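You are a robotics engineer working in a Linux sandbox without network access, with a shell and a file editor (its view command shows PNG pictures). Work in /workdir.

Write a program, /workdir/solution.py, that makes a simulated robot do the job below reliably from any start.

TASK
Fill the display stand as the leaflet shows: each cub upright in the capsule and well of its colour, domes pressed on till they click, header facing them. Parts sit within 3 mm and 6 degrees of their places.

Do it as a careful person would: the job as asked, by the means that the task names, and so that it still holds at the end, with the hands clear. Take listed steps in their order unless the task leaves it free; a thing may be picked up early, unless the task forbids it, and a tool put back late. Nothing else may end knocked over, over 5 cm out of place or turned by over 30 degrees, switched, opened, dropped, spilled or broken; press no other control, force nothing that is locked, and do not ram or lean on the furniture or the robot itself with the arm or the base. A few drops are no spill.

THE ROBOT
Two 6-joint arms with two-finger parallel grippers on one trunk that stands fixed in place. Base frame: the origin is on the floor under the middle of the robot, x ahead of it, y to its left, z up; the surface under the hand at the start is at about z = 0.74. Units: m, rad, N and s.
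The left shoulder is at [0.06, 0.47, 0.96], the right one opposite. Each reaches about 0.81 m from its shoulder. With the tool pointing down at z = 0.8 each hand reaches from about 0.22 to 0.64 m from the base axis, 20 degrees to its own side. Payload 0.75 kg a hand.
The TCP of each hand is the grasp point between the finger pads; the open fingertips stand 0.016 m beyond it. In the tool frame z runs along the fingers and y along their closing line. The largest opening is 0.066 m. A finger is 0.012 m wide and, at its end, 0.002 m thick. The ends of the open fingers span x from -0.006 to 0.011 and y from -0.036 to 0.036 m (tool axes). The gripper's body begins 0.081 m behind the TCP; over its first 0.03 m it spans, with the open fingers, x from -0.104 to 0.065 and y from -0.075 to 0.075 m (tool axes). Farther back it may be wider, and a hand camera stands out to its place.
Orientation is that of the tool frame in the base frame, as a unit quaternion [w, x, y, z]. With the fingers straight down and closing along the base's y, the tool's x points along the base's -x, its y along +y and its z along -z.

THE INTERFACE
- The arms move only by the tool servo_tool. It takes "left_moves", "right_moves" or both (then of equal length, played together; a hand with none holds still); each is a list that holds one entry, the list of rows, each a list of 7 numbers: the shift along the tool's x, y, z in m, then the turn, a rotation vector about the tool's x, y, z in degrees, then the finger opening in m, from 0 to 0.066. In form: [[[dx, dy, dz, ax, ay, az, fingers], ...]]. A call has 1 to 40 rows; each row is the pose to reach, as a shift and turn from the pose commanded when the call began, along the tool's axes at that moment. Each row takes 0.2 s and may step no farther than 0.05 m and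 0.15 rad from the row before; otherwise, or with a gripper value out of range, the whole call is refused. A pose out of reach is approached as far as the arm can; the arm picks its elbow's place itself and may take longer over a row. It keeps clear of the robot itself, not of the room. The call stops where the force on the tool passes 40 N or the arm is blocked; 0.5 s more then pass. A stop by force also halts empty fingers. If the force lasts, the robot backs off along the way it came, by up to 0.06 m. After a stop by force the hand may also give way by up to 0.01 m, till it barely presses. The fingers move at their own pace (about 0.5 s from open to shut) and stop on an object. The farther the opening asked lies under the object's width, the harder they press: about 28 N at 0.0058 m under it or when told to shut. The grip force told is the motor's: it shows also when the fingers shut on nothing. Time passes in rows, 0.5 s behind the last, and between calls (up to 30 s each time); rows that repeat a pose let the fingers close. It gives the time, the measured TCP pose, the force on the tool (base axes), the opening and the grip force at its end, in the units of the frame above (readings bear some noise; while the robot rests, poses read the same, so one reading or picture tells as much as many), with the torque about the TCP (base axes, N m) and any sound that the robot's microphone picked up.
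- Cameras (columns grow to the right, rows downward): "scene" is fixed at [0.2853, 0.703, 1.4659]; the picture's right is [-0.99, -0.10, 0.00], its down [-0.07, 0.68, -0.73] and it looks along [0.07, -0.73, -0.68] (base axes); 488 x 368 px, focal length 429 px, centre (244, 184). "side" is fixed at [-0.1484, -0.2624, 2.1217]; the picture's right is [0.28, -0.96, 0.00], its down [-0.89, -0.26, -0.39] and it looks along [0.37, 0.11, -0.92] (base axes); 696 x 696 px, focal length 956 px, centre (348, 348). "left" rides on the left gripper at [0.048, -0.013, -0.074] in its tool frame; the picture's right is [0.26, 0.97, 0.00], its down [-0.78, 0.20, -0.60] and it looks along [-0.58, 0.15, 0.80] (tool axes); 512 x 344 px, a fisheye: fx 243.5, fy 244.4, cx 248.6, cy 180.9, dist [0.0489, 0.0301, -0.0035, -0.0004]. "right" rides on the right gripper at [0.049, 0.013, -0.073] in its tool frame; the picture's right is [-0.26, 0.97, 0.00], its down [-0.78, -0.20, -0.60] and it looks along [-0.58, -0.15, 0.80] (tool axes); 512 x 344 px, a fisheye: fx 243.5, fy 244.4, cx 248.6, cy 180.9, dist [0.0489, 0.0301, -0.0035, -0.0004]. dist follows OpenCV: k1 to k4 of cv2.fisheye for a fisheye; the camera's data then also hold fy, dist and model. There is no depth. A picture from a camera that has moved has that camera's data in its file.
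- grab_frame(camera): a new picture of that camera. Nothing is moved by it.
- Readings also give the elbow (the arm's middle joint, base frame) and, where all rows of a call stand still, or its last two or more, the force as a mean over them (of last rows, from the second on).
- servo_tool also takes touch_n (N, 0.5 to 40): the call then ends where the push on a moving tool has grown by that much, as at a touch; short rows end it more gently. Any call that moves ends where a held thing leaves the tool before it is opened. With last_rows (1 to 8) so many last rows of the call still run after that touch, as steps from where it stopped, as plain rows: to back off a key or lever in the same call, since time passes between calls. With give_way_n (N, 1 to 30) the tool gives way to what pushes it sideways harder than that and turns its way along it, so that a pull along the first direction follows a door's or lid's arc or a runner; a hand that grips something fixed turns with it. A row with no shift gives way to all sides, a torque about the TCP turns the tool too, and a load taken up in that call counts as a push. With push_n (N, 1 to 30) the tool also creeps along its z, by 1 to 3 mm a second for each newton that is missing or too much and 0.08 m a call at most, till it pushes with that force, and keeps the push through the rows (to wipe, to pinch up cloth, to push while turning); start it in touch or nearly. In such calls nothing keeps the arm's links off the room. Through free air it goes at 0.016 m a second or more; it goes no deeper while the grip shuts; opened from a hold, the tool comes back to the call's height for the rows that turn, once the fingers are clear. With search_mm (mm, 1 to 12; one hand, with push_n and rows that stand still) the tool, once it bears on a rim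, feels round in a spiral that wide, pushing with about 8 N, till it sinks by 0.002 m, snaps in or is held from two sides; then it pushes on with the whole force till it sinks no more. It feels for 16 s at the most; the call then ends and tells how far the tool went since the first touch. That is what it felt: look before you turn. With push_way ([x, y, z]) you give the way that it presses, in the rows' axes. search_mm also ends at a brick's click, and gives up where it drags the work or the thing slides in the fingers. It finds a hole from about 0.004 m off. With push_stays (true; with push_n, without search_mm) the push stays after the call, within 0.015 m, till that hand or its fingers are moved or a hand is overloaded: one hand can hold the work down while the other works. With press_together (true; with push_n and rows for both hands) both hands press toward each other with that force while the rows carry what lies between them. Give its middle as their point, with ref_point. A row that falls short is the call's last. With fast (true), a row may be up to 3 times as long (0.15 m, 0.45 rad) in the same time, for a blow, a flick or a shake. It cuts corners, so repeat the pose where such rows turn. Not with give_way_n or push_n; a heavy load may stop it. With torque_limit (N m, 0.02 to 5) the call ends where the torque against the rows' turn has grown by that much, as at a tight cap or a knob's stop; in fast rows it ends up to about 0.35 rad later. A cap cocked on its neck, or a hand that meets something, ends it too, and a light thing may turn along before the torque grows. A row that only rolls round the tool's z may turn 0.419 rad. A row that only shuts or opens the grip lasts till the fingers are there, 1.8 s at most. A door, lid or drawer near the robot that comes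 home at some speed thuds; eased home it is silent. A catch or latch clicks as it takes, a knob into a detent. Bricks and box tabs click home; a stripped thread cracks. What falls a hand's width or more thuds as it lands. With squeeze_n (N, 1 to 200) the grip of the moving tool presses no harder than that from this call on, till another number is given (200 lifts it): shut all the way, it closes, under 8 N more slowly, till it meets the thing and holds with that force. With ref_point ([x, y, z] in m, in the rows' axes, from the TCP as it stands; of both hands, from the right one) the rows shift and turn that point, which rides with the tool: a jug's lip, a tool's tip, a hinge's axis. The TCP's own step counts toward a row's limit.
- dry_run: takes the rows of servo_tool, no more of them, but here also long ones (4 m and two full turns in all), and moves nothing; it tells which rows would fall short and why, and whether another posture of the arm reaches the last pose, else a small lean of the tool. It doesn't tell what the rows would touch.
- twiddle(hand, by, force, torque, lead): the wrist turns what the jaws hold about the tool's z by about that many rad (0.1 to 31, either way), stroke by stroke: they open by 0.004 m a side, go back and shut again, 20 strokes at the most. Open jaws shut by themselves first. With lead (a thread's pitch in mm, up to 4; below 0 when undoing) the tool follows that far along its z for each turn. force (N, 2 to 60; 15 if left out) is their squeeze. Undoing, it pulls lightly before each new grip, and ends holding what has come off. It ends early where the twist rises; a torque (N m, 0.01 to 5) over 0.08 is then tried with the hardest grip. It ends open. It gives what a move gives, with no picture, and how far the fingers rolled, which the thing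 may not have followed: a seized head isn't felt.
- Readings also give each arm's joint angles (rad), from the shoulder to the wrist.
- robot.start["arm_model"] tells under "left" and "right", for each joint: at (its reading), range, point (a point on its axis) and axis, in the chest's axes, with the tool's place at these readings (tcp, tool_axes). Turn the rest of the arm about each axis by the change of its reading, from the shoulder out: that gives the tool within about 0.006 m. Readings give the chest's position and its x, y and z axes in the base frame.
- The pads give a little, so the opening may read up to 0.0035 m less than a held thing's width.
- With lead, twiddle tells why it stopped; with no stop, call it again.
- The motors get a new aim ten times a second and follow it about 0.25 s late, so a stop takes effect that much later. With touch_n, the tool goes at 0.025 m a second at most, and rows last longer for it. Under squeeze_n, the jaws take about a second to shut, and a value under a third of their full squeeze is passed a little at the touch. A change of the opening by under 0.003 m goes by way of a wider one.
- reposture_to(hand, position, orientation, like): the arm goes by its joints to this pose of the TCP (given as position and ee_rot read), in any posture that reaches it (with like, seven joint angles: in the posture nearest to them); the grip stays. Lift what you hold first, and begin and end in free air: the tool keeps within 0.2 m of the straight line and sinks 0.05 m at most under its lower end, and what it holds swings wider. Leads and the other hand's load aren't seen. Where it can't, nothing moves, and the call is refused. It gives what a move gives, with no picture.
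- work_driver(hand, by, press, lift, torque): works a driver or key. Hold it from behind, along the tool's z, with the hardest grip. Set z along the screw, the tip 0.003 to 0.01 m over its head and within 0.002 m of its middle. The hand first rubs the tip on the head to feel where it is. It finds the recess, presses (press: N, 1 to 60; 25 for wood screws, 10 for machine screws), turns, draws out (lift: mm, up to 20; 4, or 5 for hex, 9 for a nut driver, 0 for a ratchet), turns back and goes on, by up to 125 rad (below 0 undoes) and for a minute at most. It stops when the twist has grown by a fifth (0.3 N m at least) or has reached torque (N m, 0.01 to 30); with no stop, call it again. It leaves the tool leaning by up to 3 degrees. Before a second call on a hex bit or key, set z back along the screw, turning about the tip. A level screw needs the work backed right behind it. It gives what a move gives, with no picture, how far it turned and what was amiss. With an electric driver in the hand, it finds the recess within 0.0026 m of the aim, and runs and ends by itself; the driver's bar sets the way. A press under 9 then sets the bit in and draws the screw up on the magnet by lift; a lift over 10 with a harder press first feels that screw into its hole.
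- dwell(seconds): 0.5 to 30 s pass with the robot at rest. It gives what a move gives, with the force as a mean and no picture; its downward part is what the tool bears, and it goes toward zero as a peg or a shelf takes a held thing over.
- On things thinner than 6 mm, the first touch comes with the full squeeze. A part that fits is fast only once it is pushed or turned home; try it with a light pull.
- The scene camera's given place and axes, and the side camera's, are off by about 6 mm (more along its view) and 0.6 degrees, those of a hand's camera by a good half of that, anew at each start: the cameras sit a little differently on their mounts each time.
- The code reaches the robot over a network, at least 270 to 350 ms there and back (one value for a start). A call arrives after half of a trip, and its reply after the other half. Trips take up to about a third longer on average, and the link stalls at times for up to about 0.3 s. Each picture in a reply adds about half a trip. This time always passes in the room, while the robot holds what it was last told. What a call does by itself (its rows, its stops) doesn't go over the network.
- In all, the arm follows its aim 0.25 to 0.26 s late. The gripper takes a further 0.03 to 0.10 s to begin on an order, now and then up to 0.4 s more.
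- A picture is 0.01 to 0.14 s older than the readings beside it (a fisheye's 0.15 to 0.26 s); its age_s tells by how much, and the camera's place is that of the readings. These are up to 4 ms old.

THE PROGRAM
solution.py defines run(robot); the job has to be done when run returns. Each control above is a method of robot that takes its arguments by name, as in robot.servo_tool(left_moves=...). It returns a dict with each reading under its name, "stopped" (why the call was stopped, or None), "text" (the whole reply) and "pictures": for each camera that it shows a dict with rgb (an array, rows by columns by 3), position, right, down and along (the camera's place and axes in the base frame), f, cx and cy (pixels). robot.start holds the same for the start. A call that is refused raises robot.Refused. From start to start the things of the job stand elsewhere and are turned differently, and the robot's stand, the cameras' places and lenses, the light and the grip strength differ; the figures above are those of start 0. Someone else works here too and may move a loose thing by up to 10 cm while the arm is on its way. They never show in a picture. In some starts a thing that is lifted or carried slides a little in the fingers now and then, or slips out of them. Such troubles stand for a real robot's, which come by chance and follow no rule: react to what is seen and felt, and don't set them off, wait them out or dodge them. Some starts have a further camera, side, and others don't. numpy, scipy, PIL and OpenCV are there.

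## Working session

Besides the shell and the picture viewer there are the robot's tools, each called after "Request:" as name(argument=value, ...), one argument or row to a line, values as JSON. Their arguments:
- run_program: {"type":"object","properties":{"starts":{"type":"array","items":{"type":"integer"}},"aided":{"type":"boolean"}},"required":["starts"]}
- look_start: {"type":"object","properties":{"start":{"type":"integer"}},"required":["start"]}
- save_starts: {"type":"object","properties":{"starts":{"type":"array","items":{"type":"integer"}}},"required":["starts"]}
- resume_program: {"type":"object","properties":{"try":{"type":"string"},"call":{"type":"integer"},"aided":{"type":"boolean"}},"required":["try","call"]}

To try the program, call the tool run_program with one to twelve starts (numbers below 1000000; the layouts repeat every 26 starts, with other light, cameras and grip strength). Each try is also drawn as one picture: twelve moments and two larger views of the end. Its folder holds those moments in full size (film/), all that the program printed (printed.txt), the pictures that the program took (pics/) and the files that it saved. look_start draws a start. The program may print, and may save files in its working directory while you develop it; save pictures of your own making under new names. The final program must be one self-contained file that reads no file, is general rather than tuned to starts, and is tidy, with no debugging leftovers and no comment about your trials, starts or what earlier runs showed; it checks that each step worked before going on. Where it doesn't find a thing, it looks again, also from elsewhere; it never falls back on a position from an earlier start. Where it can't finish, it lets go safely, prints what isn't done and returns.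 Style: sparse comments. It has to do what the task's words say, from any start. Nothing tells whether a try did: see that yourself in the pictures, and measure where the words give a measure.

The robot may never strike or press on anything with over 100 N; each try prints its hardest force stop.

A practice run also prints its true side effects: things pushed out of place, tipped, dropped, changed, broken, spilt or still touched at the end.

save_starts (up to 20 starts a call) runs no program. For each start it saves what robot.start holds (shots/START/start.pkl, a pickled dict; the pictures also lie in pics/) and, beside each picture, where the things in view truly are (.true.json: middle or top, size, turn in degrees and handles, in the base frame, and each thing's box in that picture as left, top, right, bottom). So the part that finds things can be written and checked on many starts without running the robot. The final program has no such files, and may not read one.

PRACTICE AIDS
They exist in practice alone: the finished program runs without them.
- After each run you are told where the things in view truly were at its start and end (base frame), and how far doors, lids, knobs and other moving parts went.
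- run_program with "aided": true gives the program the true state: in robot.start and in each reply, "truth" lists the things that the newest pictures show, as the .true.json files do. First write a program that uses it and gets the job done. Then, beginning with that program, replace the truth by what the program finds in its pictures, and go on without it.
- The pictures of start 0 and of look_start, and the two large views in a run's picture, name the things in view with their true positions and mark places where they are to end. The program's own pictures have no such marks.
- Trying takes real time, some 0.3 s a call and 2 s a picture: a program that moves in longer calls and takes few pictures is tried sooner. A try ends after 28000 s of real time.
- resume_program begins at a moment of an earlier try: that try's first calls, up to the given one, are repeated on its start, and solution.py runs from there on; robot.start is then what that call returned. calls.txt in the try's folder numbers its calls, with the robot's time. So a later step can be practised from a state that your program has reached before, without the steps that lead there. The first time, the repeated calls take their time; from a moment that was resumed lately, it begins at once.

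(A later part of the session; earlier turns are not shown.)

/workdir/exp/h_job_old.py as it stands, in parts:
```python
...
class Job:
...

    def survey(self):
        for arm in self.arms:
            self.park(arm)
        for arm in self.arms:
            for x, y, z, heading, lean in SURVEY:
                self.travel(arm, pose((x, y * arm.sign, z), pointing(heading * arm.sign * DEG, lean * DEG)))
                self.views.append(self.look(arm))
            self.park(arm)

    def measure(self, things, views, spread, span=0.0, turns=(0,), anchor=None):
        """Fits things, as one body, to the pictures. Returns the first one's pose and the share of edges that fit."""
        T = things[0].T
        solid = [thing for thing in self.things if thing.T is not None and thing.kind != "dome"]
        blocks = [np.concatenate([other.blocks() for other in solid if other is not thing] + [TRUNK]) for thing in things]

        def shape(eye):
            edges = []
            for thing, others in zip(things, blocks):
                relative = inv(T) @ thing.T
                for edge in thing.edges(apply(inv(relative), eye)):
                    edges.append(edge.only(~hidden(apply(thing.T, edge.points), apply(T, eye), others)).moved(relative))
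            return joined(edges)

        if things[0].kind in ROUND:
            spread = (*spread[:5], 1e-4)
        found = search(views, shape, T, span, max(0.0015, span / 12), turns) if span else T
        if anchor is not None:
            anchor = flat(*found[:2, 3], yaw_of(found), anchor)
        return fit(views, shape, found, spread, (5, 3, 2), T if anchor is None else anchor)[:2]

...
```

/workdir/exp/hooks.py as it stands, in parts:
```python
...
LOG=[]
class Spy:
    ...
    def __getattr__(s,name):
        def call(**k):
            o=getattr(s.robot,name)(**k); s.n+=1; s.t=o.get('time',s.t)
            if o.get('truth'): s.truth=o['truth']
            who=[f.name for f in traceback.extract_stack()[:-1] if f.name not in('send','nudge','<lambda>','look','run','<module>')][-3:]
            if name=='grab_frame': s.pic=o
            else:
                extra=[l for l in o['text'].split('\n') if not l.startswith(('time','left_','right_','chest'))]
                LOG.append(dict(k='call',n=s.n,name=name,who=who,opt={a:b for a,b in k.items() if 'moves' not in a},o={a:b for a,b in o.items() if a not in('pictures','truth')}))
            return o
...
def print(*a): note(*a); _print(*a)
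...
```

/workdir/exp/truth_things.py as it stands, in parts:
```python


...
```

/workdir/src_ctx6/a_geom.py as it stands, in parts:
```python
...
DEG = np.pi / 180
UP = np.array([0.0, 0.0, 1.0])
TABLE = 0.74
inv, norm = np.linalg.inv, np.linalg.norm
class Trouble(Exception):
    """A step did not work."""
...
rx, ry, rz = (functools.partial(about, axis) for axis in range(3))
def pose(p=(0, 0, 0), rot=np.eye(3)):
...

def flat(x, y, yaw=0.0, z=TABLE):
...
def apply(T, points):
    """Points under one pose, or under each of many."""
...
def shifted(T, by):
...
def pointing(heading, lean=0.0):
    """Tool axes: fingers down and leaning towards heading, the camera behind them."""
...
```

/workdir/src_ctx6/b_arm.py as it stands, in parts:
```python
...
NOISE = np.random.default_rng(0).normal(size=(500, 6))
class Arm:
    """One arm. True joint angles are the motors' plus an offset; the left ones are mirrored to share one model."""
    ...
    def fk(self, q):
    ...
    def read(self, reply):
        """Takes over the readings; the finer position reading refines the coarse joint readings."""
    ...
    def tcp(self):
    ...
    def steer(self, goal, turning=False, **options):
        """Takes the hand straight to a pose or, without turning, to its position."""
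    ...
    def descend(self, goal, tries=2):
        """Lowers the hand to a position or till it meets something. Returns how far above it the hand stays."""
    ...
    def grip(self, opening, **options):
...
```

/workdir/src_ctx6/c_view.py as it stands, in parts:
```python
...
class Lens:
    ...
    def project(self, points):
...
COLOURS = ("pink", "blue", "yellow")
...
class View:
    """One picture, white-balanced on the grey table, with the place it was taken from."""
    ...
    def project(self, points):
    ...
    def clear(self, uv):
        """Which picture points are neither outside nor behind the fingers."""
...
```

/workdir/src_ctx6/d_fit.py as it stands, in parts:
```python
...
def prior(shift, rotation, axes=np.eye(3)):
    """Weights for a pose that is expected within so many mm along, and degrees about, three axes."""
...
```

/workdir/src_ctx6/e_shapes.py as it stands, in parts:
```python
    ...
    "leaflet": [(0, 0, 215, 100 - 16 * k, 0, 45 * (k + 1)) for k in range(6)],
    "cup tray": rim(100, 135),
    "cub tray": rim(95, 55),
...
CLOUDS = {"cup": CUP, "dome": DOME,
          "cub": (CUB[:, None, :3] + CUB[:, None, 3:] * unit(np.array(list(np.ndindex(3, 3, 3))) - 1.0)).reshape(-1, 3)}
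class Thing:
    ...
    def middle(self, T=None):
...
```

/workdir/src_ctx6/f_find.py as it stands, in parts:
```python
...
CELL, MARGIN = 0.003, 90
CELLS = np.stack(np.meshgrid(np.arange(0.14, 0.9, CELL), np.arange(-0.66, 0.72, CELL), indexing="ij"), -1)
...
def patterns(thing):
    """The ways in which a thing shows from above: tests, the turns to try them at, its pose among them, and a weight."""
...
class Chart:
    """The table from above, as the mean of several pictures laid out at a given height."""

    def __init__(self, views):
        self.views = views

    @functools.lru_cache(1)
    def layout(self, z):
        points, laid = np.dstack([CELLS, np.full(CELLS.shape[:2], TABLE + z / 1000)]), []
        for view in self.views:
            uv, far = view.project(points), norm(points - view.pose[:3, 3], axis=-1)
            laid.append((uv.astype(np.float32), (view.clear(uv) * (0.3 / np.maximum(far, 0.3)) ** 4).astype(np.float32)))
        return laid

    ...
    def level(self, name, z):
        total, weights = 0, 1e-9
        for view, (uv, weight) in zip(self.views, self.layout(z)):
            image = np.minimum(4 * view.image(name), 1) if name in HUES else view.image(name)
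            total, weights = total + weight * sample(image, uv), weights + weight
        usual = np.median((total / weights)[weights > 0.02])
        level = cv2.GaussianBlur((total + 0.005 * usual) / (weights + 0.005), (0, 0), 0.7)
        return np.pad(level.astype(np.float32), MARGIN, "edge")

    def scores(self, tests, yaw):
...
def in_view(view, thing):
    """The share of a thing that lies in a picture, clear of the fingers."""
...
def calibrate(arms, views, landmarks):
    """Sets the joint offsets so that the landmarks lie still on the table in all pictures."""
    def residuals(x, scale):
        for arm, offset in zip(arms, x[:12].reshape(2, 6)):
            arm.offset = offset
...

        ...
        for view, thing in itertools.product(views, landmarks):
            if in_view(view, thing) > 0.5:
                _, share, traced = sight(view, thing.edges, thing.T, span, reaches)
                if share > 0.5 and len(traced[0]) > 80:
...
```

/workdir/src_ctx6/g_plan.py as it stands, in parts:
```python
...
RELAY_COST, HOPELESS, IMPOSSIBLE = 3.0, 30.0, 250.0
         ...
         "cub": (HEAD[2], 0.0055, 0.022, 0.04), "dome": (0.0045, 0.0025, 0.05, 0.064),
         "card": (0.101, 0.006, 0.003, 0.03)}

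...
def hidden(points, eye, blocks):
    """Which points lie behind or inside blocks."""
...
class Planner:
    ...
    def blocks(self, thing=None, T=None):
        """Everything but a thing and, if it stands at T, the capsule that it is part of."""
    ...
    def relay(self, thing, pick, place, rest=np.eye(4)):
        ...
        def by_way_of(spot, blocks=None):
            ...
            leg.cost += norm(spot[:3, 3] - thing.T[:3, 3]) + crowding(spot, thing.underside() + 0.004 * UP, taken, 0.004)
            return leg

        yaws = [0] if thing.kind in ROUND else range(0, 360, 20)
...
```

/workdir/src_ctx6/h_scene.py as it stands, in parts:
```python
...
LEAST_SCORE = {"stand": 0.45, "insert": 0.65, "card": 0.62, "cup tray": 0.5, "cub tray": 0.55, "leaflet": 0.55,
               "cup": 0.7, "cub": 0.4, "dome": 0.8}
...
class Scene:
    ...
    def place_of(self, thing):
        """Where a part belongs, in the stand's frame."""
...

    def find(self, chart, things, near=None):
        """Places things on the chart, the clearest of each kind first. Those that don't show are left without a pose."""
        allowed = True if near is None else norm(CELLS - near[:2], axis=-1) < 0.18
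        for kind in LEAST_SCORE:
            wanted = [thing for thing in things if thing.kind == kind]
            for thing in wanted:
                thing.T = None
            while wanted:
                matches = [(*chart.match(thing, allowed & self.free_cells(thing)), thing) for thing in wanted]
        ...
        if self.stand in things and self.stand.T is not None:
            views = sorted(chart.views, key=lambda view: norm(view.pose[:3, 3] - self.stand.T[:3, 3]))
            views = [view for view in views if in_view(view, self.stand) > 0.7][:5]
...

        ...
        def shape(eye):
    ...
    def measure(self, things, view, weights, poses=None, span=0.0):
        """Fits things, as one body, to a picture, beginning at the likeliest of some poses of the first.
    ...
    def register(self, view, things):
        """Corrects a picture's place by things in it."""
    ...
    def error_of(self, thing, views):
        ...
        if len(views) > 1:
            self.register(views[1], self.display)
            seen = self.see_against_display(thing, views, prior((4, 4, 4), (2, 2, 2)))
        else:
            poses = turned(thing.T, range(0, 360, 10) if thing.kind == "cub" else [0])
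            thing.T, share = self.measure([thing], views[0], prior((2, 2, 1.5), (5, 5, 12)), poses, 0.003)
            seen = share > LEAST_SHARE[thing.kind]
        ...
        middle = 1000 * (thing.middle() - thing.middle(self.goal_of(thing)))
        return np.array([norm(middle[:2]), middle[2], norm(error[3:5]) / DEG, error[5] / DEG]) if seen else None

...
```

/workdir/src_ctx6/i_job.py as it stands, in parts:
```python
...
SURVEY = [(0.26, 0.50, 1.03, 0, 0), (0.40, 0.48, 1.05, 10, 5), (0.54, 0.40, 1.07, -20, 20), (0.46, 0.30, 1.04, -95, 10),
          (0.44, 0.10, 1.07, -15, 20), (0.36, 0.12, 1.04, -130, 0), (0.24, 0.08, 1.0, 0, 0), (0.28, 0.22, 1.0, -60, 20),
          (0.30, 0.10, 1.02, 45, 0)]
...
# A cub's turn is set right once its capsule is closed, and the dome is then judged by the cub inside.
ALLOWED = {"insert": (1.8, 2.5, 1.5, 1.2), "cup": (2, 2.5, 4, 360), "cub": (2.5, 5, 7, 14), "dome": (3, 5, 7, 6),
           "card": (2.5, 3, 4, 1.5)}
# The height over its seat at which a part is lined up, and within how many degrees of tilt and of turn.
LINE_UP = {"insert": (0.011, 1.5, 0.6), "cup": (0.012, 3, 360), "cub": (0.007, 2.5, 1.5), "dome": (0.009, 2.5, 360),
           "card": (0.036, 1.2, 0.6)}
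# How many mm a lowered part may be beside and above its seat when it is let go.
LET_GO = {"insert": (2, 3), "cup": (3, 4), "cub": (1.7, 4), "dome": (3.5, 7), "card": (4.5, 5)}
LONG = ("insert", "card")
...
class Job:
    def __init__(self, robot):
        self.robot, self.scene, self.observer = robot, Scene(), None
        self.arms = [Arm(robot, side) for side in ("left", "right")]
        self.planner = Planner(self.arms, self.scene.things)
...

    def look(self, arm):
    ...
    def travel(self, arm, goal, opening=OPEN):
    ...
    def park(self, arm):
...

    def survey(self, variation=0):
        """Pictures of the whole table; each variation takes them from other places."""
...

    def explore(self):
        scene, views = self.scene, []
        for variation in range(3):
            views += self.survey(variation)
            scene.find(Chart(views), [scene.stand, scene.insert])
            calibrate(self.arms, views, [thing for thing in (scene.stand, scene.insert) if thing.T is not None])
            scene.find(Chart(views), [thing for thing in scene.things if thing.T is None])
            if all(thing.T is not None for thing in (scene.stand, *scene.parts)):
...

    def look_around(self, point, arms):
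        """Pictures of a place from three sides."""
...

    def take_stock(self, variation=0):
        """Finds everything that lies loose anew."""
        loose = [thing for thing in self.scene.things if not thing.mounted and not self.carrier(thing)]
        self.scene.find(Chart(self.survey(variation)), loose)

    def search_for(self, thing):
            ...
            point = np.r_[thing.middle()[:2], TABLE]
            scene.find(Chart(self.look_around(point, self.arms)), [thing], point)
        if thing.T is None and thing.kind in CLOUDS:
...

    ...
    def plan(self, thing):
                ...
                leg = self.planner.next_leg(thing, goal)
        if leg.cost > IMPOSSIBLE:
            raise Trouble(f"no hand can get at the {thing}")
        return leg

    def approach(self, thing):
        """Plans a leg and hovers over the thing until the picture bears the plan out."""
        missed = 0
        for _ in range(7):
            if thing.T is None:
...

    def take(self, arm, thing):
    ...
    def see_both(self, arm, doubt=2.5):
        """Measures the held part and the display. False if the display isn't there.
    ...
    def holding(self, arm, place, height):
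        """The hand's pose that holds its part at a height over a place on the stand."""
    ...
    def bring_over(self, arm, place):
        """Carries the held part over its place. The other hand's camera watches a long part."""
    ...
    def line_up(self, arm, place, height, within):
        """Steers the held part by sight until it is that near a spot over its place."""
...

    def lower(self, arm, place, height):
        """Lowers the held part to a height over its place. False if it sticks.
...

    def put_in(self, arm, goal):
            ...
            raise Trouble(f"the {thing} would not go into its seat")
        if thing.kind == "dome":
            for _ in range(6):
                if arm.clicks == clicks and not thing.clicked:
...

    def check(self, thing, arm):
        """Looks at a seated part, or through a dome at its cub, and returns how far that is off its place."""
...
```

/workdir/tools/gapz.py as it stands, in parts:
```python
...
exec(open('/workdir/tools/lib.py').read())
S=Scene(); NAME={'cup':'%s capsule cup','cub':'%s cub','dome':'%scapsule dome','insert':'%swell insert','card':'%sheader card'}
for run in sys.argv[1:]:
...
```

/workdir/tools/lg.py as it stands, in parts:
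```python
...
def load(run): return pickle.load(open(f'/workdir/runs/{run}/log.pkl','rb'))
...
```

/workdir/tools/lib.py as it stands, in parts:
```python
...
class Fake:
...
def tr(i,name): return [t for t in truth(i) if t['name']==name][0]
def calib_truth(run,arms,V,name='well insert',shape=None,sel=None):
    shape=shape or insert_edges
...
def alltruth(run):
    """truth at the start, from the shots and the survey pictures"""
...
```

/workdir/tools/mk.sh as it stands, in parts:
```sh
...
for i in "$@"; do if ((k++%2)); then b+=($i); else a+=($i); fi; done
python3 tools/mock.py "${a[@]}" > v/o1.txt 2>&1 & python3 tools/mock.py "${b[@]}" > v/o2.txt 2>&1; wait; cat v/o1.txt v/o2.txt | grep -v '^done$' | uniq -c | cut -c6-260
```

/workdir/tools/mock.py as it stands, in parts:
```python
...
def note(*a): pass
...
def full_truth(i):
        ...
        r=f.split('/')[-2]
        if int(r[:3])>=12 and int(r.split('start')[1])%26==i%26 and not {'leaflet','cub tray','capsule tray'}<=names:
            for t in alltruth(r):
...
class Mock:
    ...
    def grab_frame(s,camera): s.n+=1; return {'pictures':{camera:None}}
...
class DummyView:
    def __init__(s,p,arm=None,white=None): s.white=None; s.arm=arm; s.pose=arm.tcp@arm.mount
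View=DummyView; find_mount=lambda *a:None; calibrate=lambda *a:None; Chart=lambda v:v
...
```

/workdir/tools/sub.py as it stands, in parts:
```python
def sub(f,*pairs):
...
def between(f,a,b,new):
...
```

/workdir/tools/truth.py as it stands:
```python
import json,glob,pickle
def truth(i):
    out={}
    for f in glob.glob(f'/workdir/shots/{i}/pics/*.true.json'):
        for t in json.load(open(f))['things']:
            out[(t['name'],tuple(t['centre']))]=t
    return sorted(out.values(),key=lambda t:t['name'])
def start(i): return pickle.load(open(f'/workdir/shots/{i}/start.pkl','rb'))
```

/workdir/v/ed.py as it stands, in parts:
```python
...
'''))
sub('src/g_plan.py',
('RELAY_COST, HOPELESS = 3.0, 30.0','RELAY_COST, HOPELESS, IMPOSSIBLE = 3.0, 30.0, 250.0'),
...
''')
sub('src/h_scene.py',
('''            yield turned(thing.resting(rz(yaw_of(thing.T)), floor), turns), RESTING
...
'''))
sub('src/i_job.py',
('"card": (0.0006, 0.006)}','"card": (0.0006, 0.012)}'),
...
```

```bash
cd /workdir && export OMP_NUM_THREADS=1 && cat > tools/domez.py <<'E'
# domez.py RUNS: the held dome's height in the hand (base z, from the first), its share, and its error against the stand
exec(open('/workdir/tools/lib.py').read())
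S=Scene()
for run in sys.argv[1:]:
    L=load(run); P=[e for e in L if e['k']=='pic']; rows={}; F={}; A={h:Arm(Fake(L[0]['start']),h) for h in('left','right')}
    for g in L:
        if g['k']=='fit': F.setdefault(g['n'],[]).append(g)
    for e,nx in zip(P,P[1:]):
        if e['held'] is None or not e['truth']: continue
        th=S.things[e['held']]
        if th.kind!='dome': continue
        h=[g for g in F.get(e['n'],[]) if g['who']=='see_held']; st=nx['state'][0][2]
        if not h: continue
        g=max(h,key=lambda g:g['share']+0.1*(g is h[0])); T=g['T']; H=A[e['h']].fk(e['q']+e['off']); key=(str(th),e['h'])
        if key not in rows: rows[key]=['(%.0f)'%((g['T0']-H)[2,3]*1000)]
        txt='%.0f/%d'%((T-H)[2,3]*1000,g['share']*10)
        ts=[t for t in e['truth'] if t['name']=='capsule dome']; s=[t for t in e['truth'] if t['name']=='display stand']
        if e['tag']=='see_both' and ts and s:
            t=min(ts,key=lambda t:norm(t['centre']-th.middle(T))); b=th.middle(T)-th.middle(st@S.place_of(th)); tr_=t['centre']-th.middle(flat(*s[0]['centre'][:2],s[0]['yaw']*DEG)@S.place_of(th))
            txt+='[%+.0f]'%((b-tr_)[2]*1000)
        rows[key].append(txt)
    for k,v in rows.items(): print(run[1:3],run[9:],k[0][0],' '.join(v[:12]))
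E
python tools/domez.py 029_start0 029_start13 029_start20 029_start22 028_start20 028_start7 028_start9; sed -n 1,208p src/d_fit.py
```

```text
29 0 p (-17) -18/6 -16/5[+1] -16/5[+0] -13/5[+4] -16/4[+1] -15/4[+1] -15/4[+1] -15/4[+3]
29 0 b (-20) -19/9 -22/5[+2] -21/5[+3] -22/4[+2] -24/5[+0] -24/5[-0] -21/6[+5]
29 0 y (-17) -20/6 -22/5[+1] -22/4[+1] -23/6[-1] -23/5[-1] -20/4[+3]
29 13 p (-18) -18/5 -17/5[+1] -16/5[+1] -18/6[-1] -17/5[-1] -18/5[-0] -19/5[-2] -17/5[-0] -17/6[-1] -16/5[+1]
29 13 b (-18) -14/5 -13/7[+3] -13/6[+2] -15/7[+0] -14/6[+1] -15/7[+1]
29 13 y (-19) -18/9 -20/4[+2] -21/4[+1] -22/3[+1] -20/5[+2] -18/3[+4] -18/6[+5] -19/4[+4] -19/6[+4] -19/5[+3]
29 20 p (-17) -16/6 -15/5[+2] -15/5[+1] -15/5[+3] -15/5[+3] -15/5[+2] -17/5[+1] -15/5[+1]
29 20 b (-18) -17/9 -20/4[+2] -20/3[+2] -21/4[+1] -23/6[-1] -18/4[+3] -15/4[+6] -14/4[+8] -17/5[+5] -19/5[+2]
29 20 y (-18) -17/8 -21/4[+1] -19/4[+3] -23/4[-0] -23/5[-0] -22/3[-0] -20/3[+2] -22/5[+0] -23/4[-1] -20/4[+1]
29 22 p (-17) -18/7 -16/5[+2] -16/6[+0] -17/6[-1] -18/5[-1] -18/6[-1] -17/6[+1]
29 22 b (-18) -18/4 -19/5[+2] -20/5[+2] -20/4[+2] -21/6[+1] -21/5[+1] -21/5[+0] -21/5[+1] -21/4[+1] -20/6[+2]
29 22 y (-21) -22/9 -26/6
29 22 y (-16) -14/6 -13/5[+1] -13/5[+1] -13/5[+1] -12/4[+0] -12/4[+2] -12/4[+1] -13/6[+0] -12/4[+2] -10/4[+3] -9/3[+5]
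28 20 p (-17) -15/6 -15/6[+1] -16/6[+0] -16/6[-0] -17/6[-0] -17/6[-1] -16/6[-0] -16/5[+0] -17/5[-1] -13/4[+3]
28 20 b (-19) -18/9 -21/4[+2] -20/4[+2] -23/5[+0] -23/5[-0] -23/5[-0] -24/5[-1] -22/5[+1] -20/4[+4] -21/6[+2]
28 20 y (-18) -18/9 -21/5[-0] -19/4[+3] -21/5[+1] -23/4[-1] -20/3[+1]
28 7 p (-19) -17/6 -16/5[+1] -15/5[+1] -15/5[+1] -15/5[+0] -16/6[+0]
28 7 b (-18) -18/7 -19/6[+3] -19/6[+4] -18/6[+4] -18/6[+3] -18/6[+4]
28 7 y (-17) -17/8 -18/7[+4] -18/5[+4] -18/5[+4] -19/5[+3] -21/4[+1] -18/4[+4] -19/5[+2] -20/4[+1] -21/3[+0]
28 9 p (-18) -19/6 -16/5[+1] -18/5[+0] -18/5[+0] -19/6[-0] -18/6[-0] -17/5[+1]
28 9 b (-17) -16/6 -16/6[-0] -17/6[-1] -18/7[-3] -18/6[-3] -18/6[-2] -18/6[-2] -17/6[-2]
28 9 y (-18) -18/6 -17/6[-0] -19/5[-2] -18/5[-0] -18/6[-0] -17/6[-0] -16/5[+1]


# ---------------------------------------------------------------- fitting shapes to edges

class Edge:
    """Model points where an image falls outwards, has a thin ridge, or steps either way."""

    def __init__(self, image, points, along, outward, kind="fall"):
        self.image, self.points, self.kind = image, np.asarray(points, float), kind
        self.along, self.outward = (np.broadcast_to(v, self.points.shape) for v in (along, outward))

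    def only(self, keep):
        return Edge(self.image, self.points[keep], self.along[keep], self.outward[keep], self.kind)

    def moved(self, T):
        return Edge(self.image, apply(T, self.points), self.along @ T[:3, :3].T, self.outward @ T[:3, :3].T, self.kind)

    def seen(self, lens, C):
        uv, ahead, out = (lens.project(apply(C, self.points + 1e-4 * d)) for d in (0, self.along, self.outward))
        normal = unit((ahead - uv)[:, ::-1] * (1, -1))
        return uv, normal * np.where(((out - uv) * normal).sum(1) < 0, -1, 1)[:, None]


def joined(edges):
    groups = {}
    for edge in edges:
        groups.setdefault((edge.image, edge.kind), []).append((edge.points, edge.along, edge.outward))
    return [Edge(image, *map(np.concatenate, zip(*parts)), kind) for (image, kind), parts in groups.items()]


def straight(image, a, b, outward, count, margin=0.08, kind="fall"):
    a, b = np.asarray(a, float), np.asarray(b, float)
    return Edge(image, a + np.linspace(margin, 1 - margin, count)[:, None] * (b - a), unit(b - a), outward, kind)


def around(count):
    a = np.linspace(0, 2 * np.pi, count, endpoint=False)
    return np.c_[np.cos(a), np.sin(a), 0 * a]


def circle(image, centre, radius, count, kind="fall"):
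    out = around(count)
    return Edge(image, centre + radius * out, np.cross(UP, out), out, kind)


def lathe(profile, count=72):
    return np.concatenate([r * around(count) + z * UP for r, z in profile])


def outline(image, cloud, eye, count, kind="fall"):
    """The silhouette of a convex cloud of points."""
    view = unit(cloud.mean(0) - eye)
    side = unit(np.cross(view, np.eye(3)[np.abs(view).argmin()]))
    out = around(count) @ np.array([side, np.cross(view, side), view])
    rays = cloud - eye
    points = cloud[((rays @ out.T) / (rays @ view)[:, None]).argmax(0)]
    along = np.cross(view, out)
    return Edge(image, points, along, unit(np.cross(along, points - eye)), kind)


def box_outline(image, boxes, eye, spacing, least, kind="fall"):
    """The silhouette of boxes, each given by two corners."""
    edges = []
    for box, along, (i, j) in itertools.product(boxes, range(3), np.ndindex(2, 2)):
        u, v = (along + 1) % 3, (along + 2) % 3
        out = np.zeros(3)
        out[[u, v]] = 2 * i - 1, 2 * j - 1
        ends = box.copy()
        ends[:, u], ends[:, v] = box[i, u], box[j, v]
        if ((eye - ends[0]) * out > 0).sum() == 1:
            count = max(int(norm(ends[1] - ends[0]) / spacing) + 1, least)
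            edges.append(straight(image, *ends, out, count, 0.5 / count, kind))
    edge = joined(edges)[0]
    reach = (boxes[:, :, None] - eye) / (edge.points + 0.0003 * edge.outward - eye + 1e-12)
    return edge.only(~(reach.min(1).max(-1) < reach.max(1).min(-1)).any(0))


def lumps_outline(names, centres, radii, eye):
    """The silhouettes of each colour in a cluster of ellipsoids."""
    edges, origins = [], (eye - centres) / radii
    for name, centre, radius, e in zip(names, centres, radii, origins):
        side = unit(np.cross(e, np.eye(3)[np.abs(e).argmin()]))
        ring = around(int(8 + 2600 * radius.max())) @ np.array([side, np.cross(unit(e), side), e])
        ring = e / (e @ e) + np.sqrt(max(1 - 1 / (e @ e), 0)) * ring
        points, out = centre + radius * ring, unit(ring / radius)
        rays = (points + 0.0003 * out - eye)[:, None] / radii
        nearest = -(rays * origins).sum(-1) / (rays * rays).sum(-1)
        covered = (norm(origins + nearest[..., None] * rays, axis=-1) < 1) & ((nearest < 1) | (names == name))
        if name:
            edges.append(Edge(name, points, np.cross(out, points - eye), out).only(~covered.any(1)))
    return joined(edges)


def response(view, edge, uv, normal, width):
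    image = view.image(edge.image, 0.6 * width)
    inner, outer = (sample(image, uv + s * width * normal) for s in (-1.5, 1.5))
    if edge.kind == "ridge":
        return 2 * sample(image, uv) - inner - outer
    return inner - outer if edge.kind == "fall" else np.abs(inner - outer)


def trace(view, edges, C, reach, masked=True):
    """Finds the edges within reach pixels. Returns model points, found places, normals and how many were in view."""
    steps = np.arange(-reach - 2, reach + 2.01, 0.5)
    found, in_view = [], 0
    for edge in edges:
        uv, normal = edge.seen(view.lens, C)
        line = uv[:, None] + normal[:, None] * steps[:, None]
        profile = sample(view.image(edge.image), line, cv2.INTER_CUBIC)
        order = 2 if edge.kind == "ridge" else 1
        gain = -5 * ndimage.gaussian_filter1d(profile, 1.0 + order, axis=1, order=order, mode="nearest")
        gain = np.abs(gain) if edge.kind == "step" else gain
        k = (gain * np.exp(-0.5 * (steps / reach) ** 2))[:, 4:-4].argmax(1) + 4
        a, b, c = (gain[np.arange(len(k)), k + d] for d in (-1, 0, 1))
        shift = steps[k] + 0.25 * np.clip((c - a) / np.maximum(2 * b - a - c, 1e-6), -2, 2)
        place = uv + normal * shift[:, None]
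        clear = view.clear(uv) & view.clear(place) if masked else view.lens.inside(uv)
        good = clear & (b > 0.025) & (b > 0.93 * np.maximum(a, c))
        found.append((edge.points[good], place[good], normal[good]))
        in_view += clear.sum()
    return (*map(np.concatenate, zip(*found)), in_view)


def misses(lens, C, traced):
    points, place, normal = traced[:3]
    return ((lens.project(apply(C, points)) - place) * normal).sum(1)


def softened(miss, scale):
    """Residuals whose squares sum to a Cauchy loss, so that stray edges count little."""
    return np.sign(miss) * scale * np.sqrt(np.log1p((miss / scale) ** 2))


def solve(residuals, count, rounds=12):
    return least_squares(residuals, np.zeros(count), x_scale=0.01, method="lm",
                         max_nfev=rounds * (count + 1), xtol=1e-4, ftol=1e-4).x


def finger_edges(gap):
    corners = 0.001 * np.array([(-1.46, 0, 16.45), (8.27, 0, 16.35), (-21.42, 5.44, -40),
                                (8.27, 2.31, 16.35), (15.73, 17.52, -20)])
    edges = []
    for side in (-1, 1):
        a, b, c, d, e = finger_points(corners, gap, side)
        edges += [straight("dark", a, a + 0.76 * (c - a), (-1, 0, 0), 16), straight("dark", a, b, UP, 7, 0.25),
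                  straight("dark", d, d + 0.9 * (e - d), (0, side, 0), 14, 0.11)]
    return joined(edges)


def find_mount(arm, views):
    """Sets where the hand camera truly sits, from the fingertips in its pictures."""
    lens, C = views[0].lens, inv(arm.given_mount)
    shifts = 0.001 * np.array(list(itertools.product(range(-8, 9), range(-8, 9), range(-16, 17))))
    score = 0
    for edge in finger_edges(views[0].gap):
        uv = lens.project(apply(C, edge.points) - shifts[:, None])
        score += np.clip(response(views[0], edge, uv, edge.seen(lens, C)[1], 1.5), -0.3, 0.3).sum(1)
    x = np.r_[shifts[score.argmax()], 0, 0, 0]
    for reach in (4, 3, 2):
        traced = [trace(view, finger_edges(view.gap), inv(twist(x)) @ C, reach, False) for view in views]
        x = x + solve(lambda d: np.concatenate([softened(misses(lens, inv(twist(x + d)) @ C, t), reach / 5)
                                                for t in traced] + [(x + d) / 0.02]), 6)
    arm.mount = arm.given_mount @ twist(x)


def search(view, shape, poses, span):
    """Shifts each pose on the level to where the shape's edges answer best. Returns them, the best first."""
    step = max(0.0015, span / 12)
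    ticks = np.arange(-span, span + step / 2, step)
    shifts, to_camera, found = np.stack(np.meshgrid(ticks, ticks, [0.0]), -1).reshape(-1, 3), inv(view.pose), []
    for T in poses:
        C, score = to_camera @ T, np.zeros(len(shifts))
        width = float(np.clip(np.round(1.6 * step * view.lens.focal[0] / norm(C[:3, 3])) / 2, 1, 4))
        for edge in shape(inv(C)[:3, 3]):
            uv = view.lens.project(apply(C, edge.points) + (shifts @ to_camera[:3, :3].T)[:, None])
            gain = np.clip(response(view, edge, uv, edge.seen(view.lens, C)[1], width), -0.15, 0.15)
            score += (gain * view.clear(uv)).sum(1)
        found.append((score.max(), shifted(T, shifts[score.argmax()])))
    return [T for _, T in sorted(found, key=lambda item: -item[0])]


def prior(shift, rotation, axes=np.eye(3)):
    """Weights for a pose that is expected within so many mm along, and degrees about, three axes."""
    return np.kron(np.eye(2), axes.T) / np.r_[0.001 * np.array(shift), DEG * np.array(rotation)][:, None]


def fit(views, shapes, poses, weights, reaches=(5, 3, 2)):
    """Refines the poses of shapes on the edges, each held to its first pose by its weights. Views after the first may
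    be a little off their places. Returns for each shape its pose, the share of its edges that fit, and those traced."""
    hub = pose(poses[0][:3, 3])
    weights = 0.7 * block_diag(*weights, *[prior((5, 5, 5), (1, 1, 1))] * (len(views) - 1))
    cameras, x = [inv(view.pose) for view in views], np.zeros(6 * (len(poses) + len(views) - 1))

    def sightings(x):
        x = x.reshape(-1, 6)
        slips = [np.eye(4)] + [hub @ twist(d) @ inv(hub) for d in x[len(poses):]]
        return [(view, shape, C @ slip @ displaced(T, d))
                for shape, T, d in zip(shapes, poses, x) for view, C, slip in zip(views, cameras, slips)]

    def all_misses(x):
        return [misses(view.lens, C, t) for (view, _, C), t in zip(sightings(x), traced)]

    for reach in reaches:
        traced = [trace(view, shape(inv(C)[:3, 3]), C, reach) for view, shape, C in sightings(x)]
        x = x + solve(lambda d: np.r_[softened(np.concatenate(all_misses(x + d)), reach / 4), weights @ (x + d)], len(x))
    counts = np.reshape([(np.exp(-miss ** 2).sum(), t[3]) for miss, t in zip(all_misses(x), traced)], (len(poses), -1, 2))
    return [(displaced(T, d), hits / max(seen, 20), t)
            for T, d, (hits, seen), t in zip(poses, x.reshape(-1, 6), counts.sum(1), traced[::len(views)])]
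```

```bash
cd /workdir && export OMP_NUM_THREADS=1 && python - <<'E'
exec(open('/workdir/tools/lib.py').read())
L=load('029_start22'); last=None
for e in L:
    if e['k']=='pic' and e['n']>515:
        T={t['name']:t for t in e['truth'] or []}
        if 'display stand' not in T: continue
        s=T['display stand']; row=['%d %d t%d y%d'%(*np.array(s['centre'][:2])*1000,s['tilt'],s['yaw'])]
        for c in COLOURS:
            if c+' cub' in T: t=T[c+' cub']; row.append('%s t%d y%d'%(c[0],t['tilt'],t['yaw']-s['yaw']))
        if row!=last and len(row)>2: print(e['n'],*row)
        if len(row)>2: last=row
E
```

```text
519 560 -4 t0 y44 p t0 y1 b t0 y0 y t0 y1
588 561 -4 t0 y44 p t0 y1 b t0 y-1 y t0 y1
614 563 -1 t0 y43 p t0 y2 b t0 y0 y t0 y1
643 564 1 t0 y43 p t0 y1 b t0 y-1 y t0 y1
649 564 1 t0 y43 p t0 y1 b t0 y0 y t0 y1
686 563 0 t0 y43 p t0 y2 b t0 y0 y t0 y1
740 560 -3 t0 y43 p t0 y2 b t0 y0 y t0 y1
746 561 -2 t0 y44 p t0 y1 b t0 y-1 y t0 y0
752 558 -4 t0 y44 p t0 y1 b t0 y0 y t0 y1
756 545 -15 t13 y44 p t13 y2 b t13 y0 y t13 y1
760 547 -16 t12 y44 p t12 y2 b t12 y0 y t12 y1
761 547 -17 t12 y44 p t12 y2 b t12 y0 y t12 y1
765 549 -17 t0 y43 p t0 y-5 b t20 y1 y t0 y1
771 550 -17 t0 y43 p t0 y-5 b t20 y1 y t0 y1
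777 549 -18 t0 y43 p t0 y-6 b t20 y0 y t0 y0
783 547 -19 t0 y43 p t0 y-6 b t20 y0 y t0 y0
820 548 -19 t0 y42 p t0 y-5 b t20 y1 y t0 y1
```

```bash
cd /workdir && cat tools/sub.py && python - <<'E'
import sys; sys.path.insert(0,'tools')
from sub import *
sub('src/f_find.py',
('''    """The table from above, as the mean of several pictures laid out at a given height."""

    def __init__(self, views):
        self.views = views
''','''    """The table from above, as the mean of several pictures laid out at a given height, less what a screen hides."""

    def __init__(self, views, screen=None):
        low = np.dstack([CELLS, np.full(CELLS.shape[:2], TABLE + 0.025)])
        self.views = views
        self.shown = [screen is None or ~hidden(low, view.pose[:3, 3], screen.blocks()) for view in views]
'''),
('''        for view in self.views:
            uv, far = view.project(points), norm(points - view.pose[:3, 3], axis=-1)
            laid.append((uv.astype(np.float32), (view.clear(uv) * (0.3 / np.maximum(far, 0.3)) ** 4).astype(np.float32)))
''','''        for view, shown in zip(self.views, self.shown):
            uv, far = view.project(points), norm(points - view.pose[:3, 3], axis=-1)
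            weight = shown * view.clear(uv) * (0.3 / np.clip(far, 0.3, 0.8)) ** 4
            laid.append((uv.astype(np.float32), weight.astype(np.float32)))
'''),
('(total / weights)[weights > 0.02]','(total / weights)[weights > 0.05]'),
('''            if in_view(view, thing) > 0.5:
''','''            if view.arm and in_view(view, thing) > 0.5:
'''))
sub('src/h_scene.py',
('''    def find(self, chart, things, near=None):
        """Places things on the chart, the clearest of each kind first. Those that don't show are left without a pose."""
''','''    def find(self, views, things, near=None):
        """Places things by pictures, the clearest of each kind first. Those that don't show are left without a pose."""
'''),
('''            for thing in wanted:
                thing.T = None
''','''            chart = Chart(views, self.card if wanted and kind in CLOUDS and self.card.T is not None else None)
            for thing in wanted:
                thing.T = None
'''),
('views = sorted(chart.views, key','views = sorted(views, key'),
('''            self.register(views[1], self.display)
            seen =''','''            self.register(views[1], self.display)
            if thing is self.card:
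                stuck = [thing.T @ pose(z * UP, ry(a * DEG)) for z in np.arange(0, 0.03, 0.006) for a in (0, -3, 3)]
                thing.T, _ = self.measure([thing], views[1], prior((2, 1, 4), (1, 2, 1)), stuck, 0.003)
            seen ='''),
('''        return np.array([norm(middle[:2]), middle[2], norm(error[3:5]) / DEG, error[5] / DEG]) if seen else None''',
'''        return np.array([norm(middle[:2]), max(middle[2], 0), norm(error[3:5]) / DEG, error[5] / DEG]) if seen else None'''))
sub('src/g_plan.py',('"card": (0.101, 0.006, 0.003, 0.03)','"card": (0.082, 0.006, 0.003, 0.03)'))
sub('src/i_job.py',
('''ALLOWED = {"insert": (1.8, 2.5, 1.5, 1.2), "cup": (2, 2.5, 4, 360), "cub": (2.5, 5, 7, 14), "dome": (3, 5, 7, 6),
           "card": (2.5, 3, 4, 1.5)}''','''ALLOWED = {"insert": (1.8, 2.5, 3, 1.2), "cup": (2, 2.5, 4, 360), "cub": (2.5, 7, 7, 14), "dome": (3, 7, 7, 5.5),
           "card": (3, 3, 4, 1.5)}'''),
('"dome": (0.009, 2.5, 360)','"dome": (0.014, 2.5, 360)'),
('''# How many mm a lowered part may be beside and above its seat when it is let go.
LET_GO = {"insert": (2, 3), "cup": (3, 4), "cub": (1.7, 4), "dome": (3.5, 7), "card": (4.5, 5)}''',
'''# How many mm a lowered part may be beside and above its seat when it is let go. The card need only be in its slots.
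LET_GO = {"insert": (2, 3), "cup": (3, 4), "cub": (1.7, 4.5), "dome": (3.5, 7), "card": (3.5, 29)}
MOST_SURVEYS = 12'''),
('''        self.robot, self.scene, self.observer = robot, Scene(), None
''','''        self.robot, self.scene, self.observer, self.surveys = robot, Scene(), None, 0
'''))
between('src/i_job.py','    def survey(self, variation=0):','    def look_around(','''    def survey(self):
        """Pictures of the whole table, each time from other places. The fixed camera sees behind the card."""
        if self.surveys == MOST_SURVEYS:
            raise Trouble("looking over the table again would not help")
        views, changes = [], NOISE[9 * self.surveys:] * (self.surveys > 0)
        self.surveys += 1
        for arm in self.arms:
            self.park(arm)
        for arm in self.arms:
            for (x, y, z, heading, lean), change in zip(SURVEY, changes):
                x, y = max(x + 0.015 * change[0], 0.3 if arm.held else 0.22), y + 0.04 * change[1]
                self.travel(arm, pose((x, y * arm.sign, z), pointing((heading + 20 * change[2]) * arm.sign * DEG, lean * DEG)))
                views.append(self.look(arm))
            self.park(arm)
        return views + [View(self.robot.grab_frame(camera="scene")["pictures"]["scene"])]

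    def explore(self):
        scene, views = self.scene, []
        for _ in range(3):
            views += self.survey()
            scene.find(views, [scene.stand, scene.insert])
            calibrate(self.arms, views, [thing for thing in (scene.stand, scene.insert) if thing.T is not None])
            scene.find(views, [thing for thing in scene.things if thing.T is None])
            if all(thing.T is not None for thing in (scene.stand, *scene.parts)):
                return
        if scene.stand.T is None:
            raise Trouble("the stand was not found")

''')
sub('src/i_job.py',
('def take_stock(self, variation=0):','def take_stock(self):'),
('self.scene.find(Chart(self.survey(variation)), loose)','self.scene.find(self.survey(), loose)'),
('scene.find(Chart(self.look_around(point, self.arms)), [thing], point)','scene.find(self.look_around(point, self.arms), [thing], point)'),
('''        for variation in range(3):
            if thing.T is None:
                thing.absent = thing.absent * (variation < 2)
                self.take_stock(variation)
''','''        for absent in (thing.absent, thing.absent, []):
            if thing.T is None:
                thing.absent = absent
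                self.take_stock()
'''),
('''        if leg.cost > IMPOSSIBLE:
            raise Trouble(f"no hand can get at the {thing}")
        return leg
''','''        return leg
'''),
('''        missed = 0
        for _ in range(7):''','''        missed = 0
        for _ in range(5):'''),
('''                continue
            seen = thing.kind''','''                continue
            if leg.cost > IMPOSSIBLE:
                raise Trouble(f"no hand can get at the {thing}")
            seen = thing.kind'''))
between('src/i_job.py','    def lower(self, arm, place, height):','        if thing.kind == "dome":\n            for _ in range(6):','''    def lower(self, arm, place):
        """Lowers the held part into its place. False if it sticks.
        Where one end of the insert rests on the rim, it tries once more towards the other end."""
        thing, aside = arm.held, 0
        ends, (most_beside, most_above) = np.outer((-1, 1), (thing.sizes[0, 2], 0, 0)), LET_GO[thing.kind]
        for _ in range(1 + (thing.kind == "insert")):
            arm.descend(self.holding(arm, place @ pose((aside, 0, 0)), 0.021 if thing.kind == "card" else -0.003), 1)
            self.see_both(arm)
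            off = 1000 * (apply(inv(self.scene.stand.T @ place) @ thing.T, ends) - ends)
            if norm(off[:, :2], axis=1).max() < most_beside and off[:, 2].max() < most_above:
                return thing.kind != "card" or self.slide_home(arm)
            aside = np.clip(0.0004 * (off[0, 2] - off[1, 2]), -0.002, 0.002)
        return False

    def slide_home(self, arm):
        """Pushed, the card would wedge. Between eased fingers it slides down its slots; if not, it is gripped again."""
        card = arm.held
        arm.grip(0.008)
        error = self.check(card, arm)
        note("slid", error)
        if error is None or error[1] < 5:
            return True
        self.take(arm, card)
        return False

    def put_in(self, arm, goal):
        """Lines the held part up over its seat, lowers it and lets go."""
        thing, place, clicks = arm.held, inv(self.scene.stand.T) @ goal, arm.clicks
        height = LINE_UP[thing.kind][0]
        self.bring_over(arm, place)
        arm.steer(self.holding(arm, place, height + 0.02), turning=True)
        self.see_both(arm, 4)
        for _ in range(4):
            self.line_up(arm, place, height + 0.006, 0.002)
            self.line_up(arm, place, height, 0.0008)
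            sag = arm.sag
            if self.lower(arm, place) or arm.clicks > clicks:
                break
            arm.steer(shifted(arm.tcp, (self.holding(arm, place, height) - arm.tcp)[2, 3] * UP))
        else:
            raise Trouble(f"the {thing} would not go into its seat")
''')
E
grep -n "Chart(" src/*.py; sed -n '/def put_in/,/def check/p' src/i_job.py
```

```text
def sub(f,*pairs):
    s=open(f).read()
    for a,b in pairs:
        assert s.count(a)==1,(f,a,s.count(a))
        s=s.replace(a,b)
    open(f,'w').write(s)
def between(f,a,b,new):
    s=open(f).read(); i=s.index(a); j=s.index(b,i) if b else len(s)
    open(f,'w').write(s[:i]+new+s[j:])
src/h_scene.py:61:            chart = Chart(views, self.card if wanted and kind in CLOUDS and self.card.T is not None else None)
src/i_job.py:143:        chart = Chart(self.look_around(last[:3, 3], [arm]))
    def put_in(self, arm, goal):
        """Lines the held part up over its seat, lowers it and lets go."""
        thing, place, clicks = arm.held, inv(self.scene.stand.T) @ goal, arm.clicks
        height = LINE_UP[thing.kind][0]
        self.bring_over(arm, place)
        arm.steer(self.holding(arm, place, height + 0.02), turning=True)
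        self.see_both(arm, 4)
        for _ in range(4):
            self.line_up(arm, place, height + 0.006, 0.002)
            self.line_up(arm, place, height, 0.0008)
            sag = arm.sag
            if self.lower(arm, place) or arm.clicks > clicks:
                break
            arm.steer(shifted(arm.tcp, (self.holding(arm, place, height) - arm.tcp)[2, 3] * UP))
        else:
            raise Trouble(f"the {thing} would not go into its seat")
        if thing.kind == "dome":
            for _ in range(6):
                if arm.clicks == clicks and not thing.clicked:
                    arm.bear_down(5)
            arm.unload(sag)
            thing.clicked |= arm.clicks > clicks
            self.turn_capsule(arm)
        self.release(arm, thing.kind == "cub")

    def check(self, thing, arm):
```

```bash
cd /workdir && export OMP_NUM_THREADS=1 && python - <<'E'
import sys; sys.path.insert(0,'tools')
from sub import *
sub('tools/mock.py',("s.pose=arm.tcp@arm.mount","s.pose=arm and arm.tcp@arm.mount"))
sub('exp/hooks.py',("            o=getattr(s.robot,name)(**k); s.n+=1;","            if s.n>1400 or time.process_time()>900: raise RuntimeError('cap')\n            o=getattr(s.robot,name)(**k); s.n+=1;"),
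("if name=='grab_frame': s.pic=o","if name=='grab_frame':\n                s.pic=o\n                if k['camera']=='scene': LOG.append(dict(k='scene',n=s.n,pic=o['pictures']['scene'],truth=o.get('truth')))"))
E
cat > tools/refind.py <<'E'
# refind.py RUNS: the first survey again, with the scene picture
exec(open('/workdir/tools/lib.py').read())
import time
NAME={'stand':'display stand','insert':'well insert','card':'header card','dome':'capsule dome','cup tray':'capsule tray','cub tray':'cub tray','leaflet':'leaflet'}
_m=Chart.match; SC={}
def m(s,t,a): r=_m(s,t,a); SC[id(t)]=r[0]; return r
Chart.match=m
for run in sys.argv[1:]:
    L=load(run); arms,V=views(run,'survey'); V=V[:18]; A=list(arms.values()); S=Scene(); t0=time.time()
    sc=[e['pic'] for e in L if e['k']=='scene'] or [L[0]['start']['pictures']['scene']]; V.append(View(sc[0]))
    S.find(V,[S.stand,S.insert]); calibrate(A,V,[S.stand,S.insert]); S.find(V,[t for t in S.things if t.T is None]); TT=alltruth(run); out=[]
    for t in S.things:
        if t.kind=='holder': continue
        n=NAME.get(t.kind) or t.colour+(' cub' if t.kind=='cub' else ' capsule cup'); c=[x['centre'] for x in TT if x['name']==n]
        if t.T is None: out.append('%s NONE %.2f'%(t,SC[id(t)])); continue
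        d=min([norm((t.middle()-x)[:2]) for x in c]+[9])*1000
        if t.kind in CLOUDS and (SC[id(t)]<LEAST_SCORE[t.kind]+.12) or d>9 and t.kind!='leaflet': out.append('%s %.2f d%.0f'%(t,SC[id(t)],d))
    print(run,'%.0fs'%(time.time()-t0),'; '.join(out))
E
(python tools/refind.py 029_start0 029_start13 029_start20 029_start22 028_start7 028_start9 > v/o1.txt 2>&1 & python tools/refind.py 029_start17 029_start25 027_start16 027_start23 027_start8 > v/o2.txt 2>&1; wait; cat v/o1.txt v/o2.txt)
```

```text
029_start0 58s card 0.75 d10; cub tray 0.80 d14
029_start13 39s yellow dome 0.91 d4
029_start20 41s yellow cub 0.81 d10
029_start22 35s yellow dome 0.91 d2
028_start7 43s 
028_start9 35s yellow dome 0.98 d10; cub tray 0.73 d10
029_start17 58s pink dome 1.00 d11; blue dome 0.99 d10
029_start25 35s yellow dome NONE 0.74
027_start16 41s blue cup 0.99 d10; pink dome 1.00 d10; card 0.75 d10; cup tray 0.70 d10; cub tray 0.72 d11
027_start23 32s 
027_start8 44s yellow dome 0.87 d6
```

```bash
cd /workdir && export OMP_NUM_THREADS=1 && cat > /tmp/d25.py <<'E'
exec(open('/workdir/tools/lib.py').read())
run='029_start25'; L=load(run); arms,V=views(run,'survey'); print(len(V)); V=V[:18]; A=list(arms.values()); S=Scene()
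S.find(V,[S.stand,S.insert]); calibrate(A,V,[S.stand,S.insert]); S.find(V,[S.card]+S.trays+[S.leaflet])
sv=View(L[0]['start']['pictures']['scene']); ims=[]
for vs,scr in((V,None),(V,S.card),(V+[sv],S.card)):
    c=Chart(vs,scr); sc=cv2.GaussianBlur(c.scores(patterns(S.domes[0])[0][0],0),(0,0),1)
    print([(t['centre'][:2],round(float(sc[norm(CELLS-t['centre'][:2],axis=-1)<.012].max()),2)) for t in alltruth(run) if t['name']=='capsule dome'])
    ims.append(np.clip((c.level('glass',16)[MARGIN:-MARGIN,MARGIN:-MARGIN]-0.9)*600,0,255).astype(np.uint8)[::-1,::-1])
cv2.imwrite('v/a.png',cv2.resize(np.vstack(ims[1:]),None,fx=2,fy=2))
E
python /tmp/d25.py
```

```text
54
[([0.358, -0.124], 1.0), ([0.313, -0.217], 0.74), ([0.471, -0.056], 0.99)]
[([0.358, -0.124], 1.0), ([0.313, -0.217], 0.74), ([0.471, -0.056], 0.99)]
[([0.358, -0.124], 1.0), ([0.313, -0.217], 0.74), ([0.471, -0.056], 0.99)]
```

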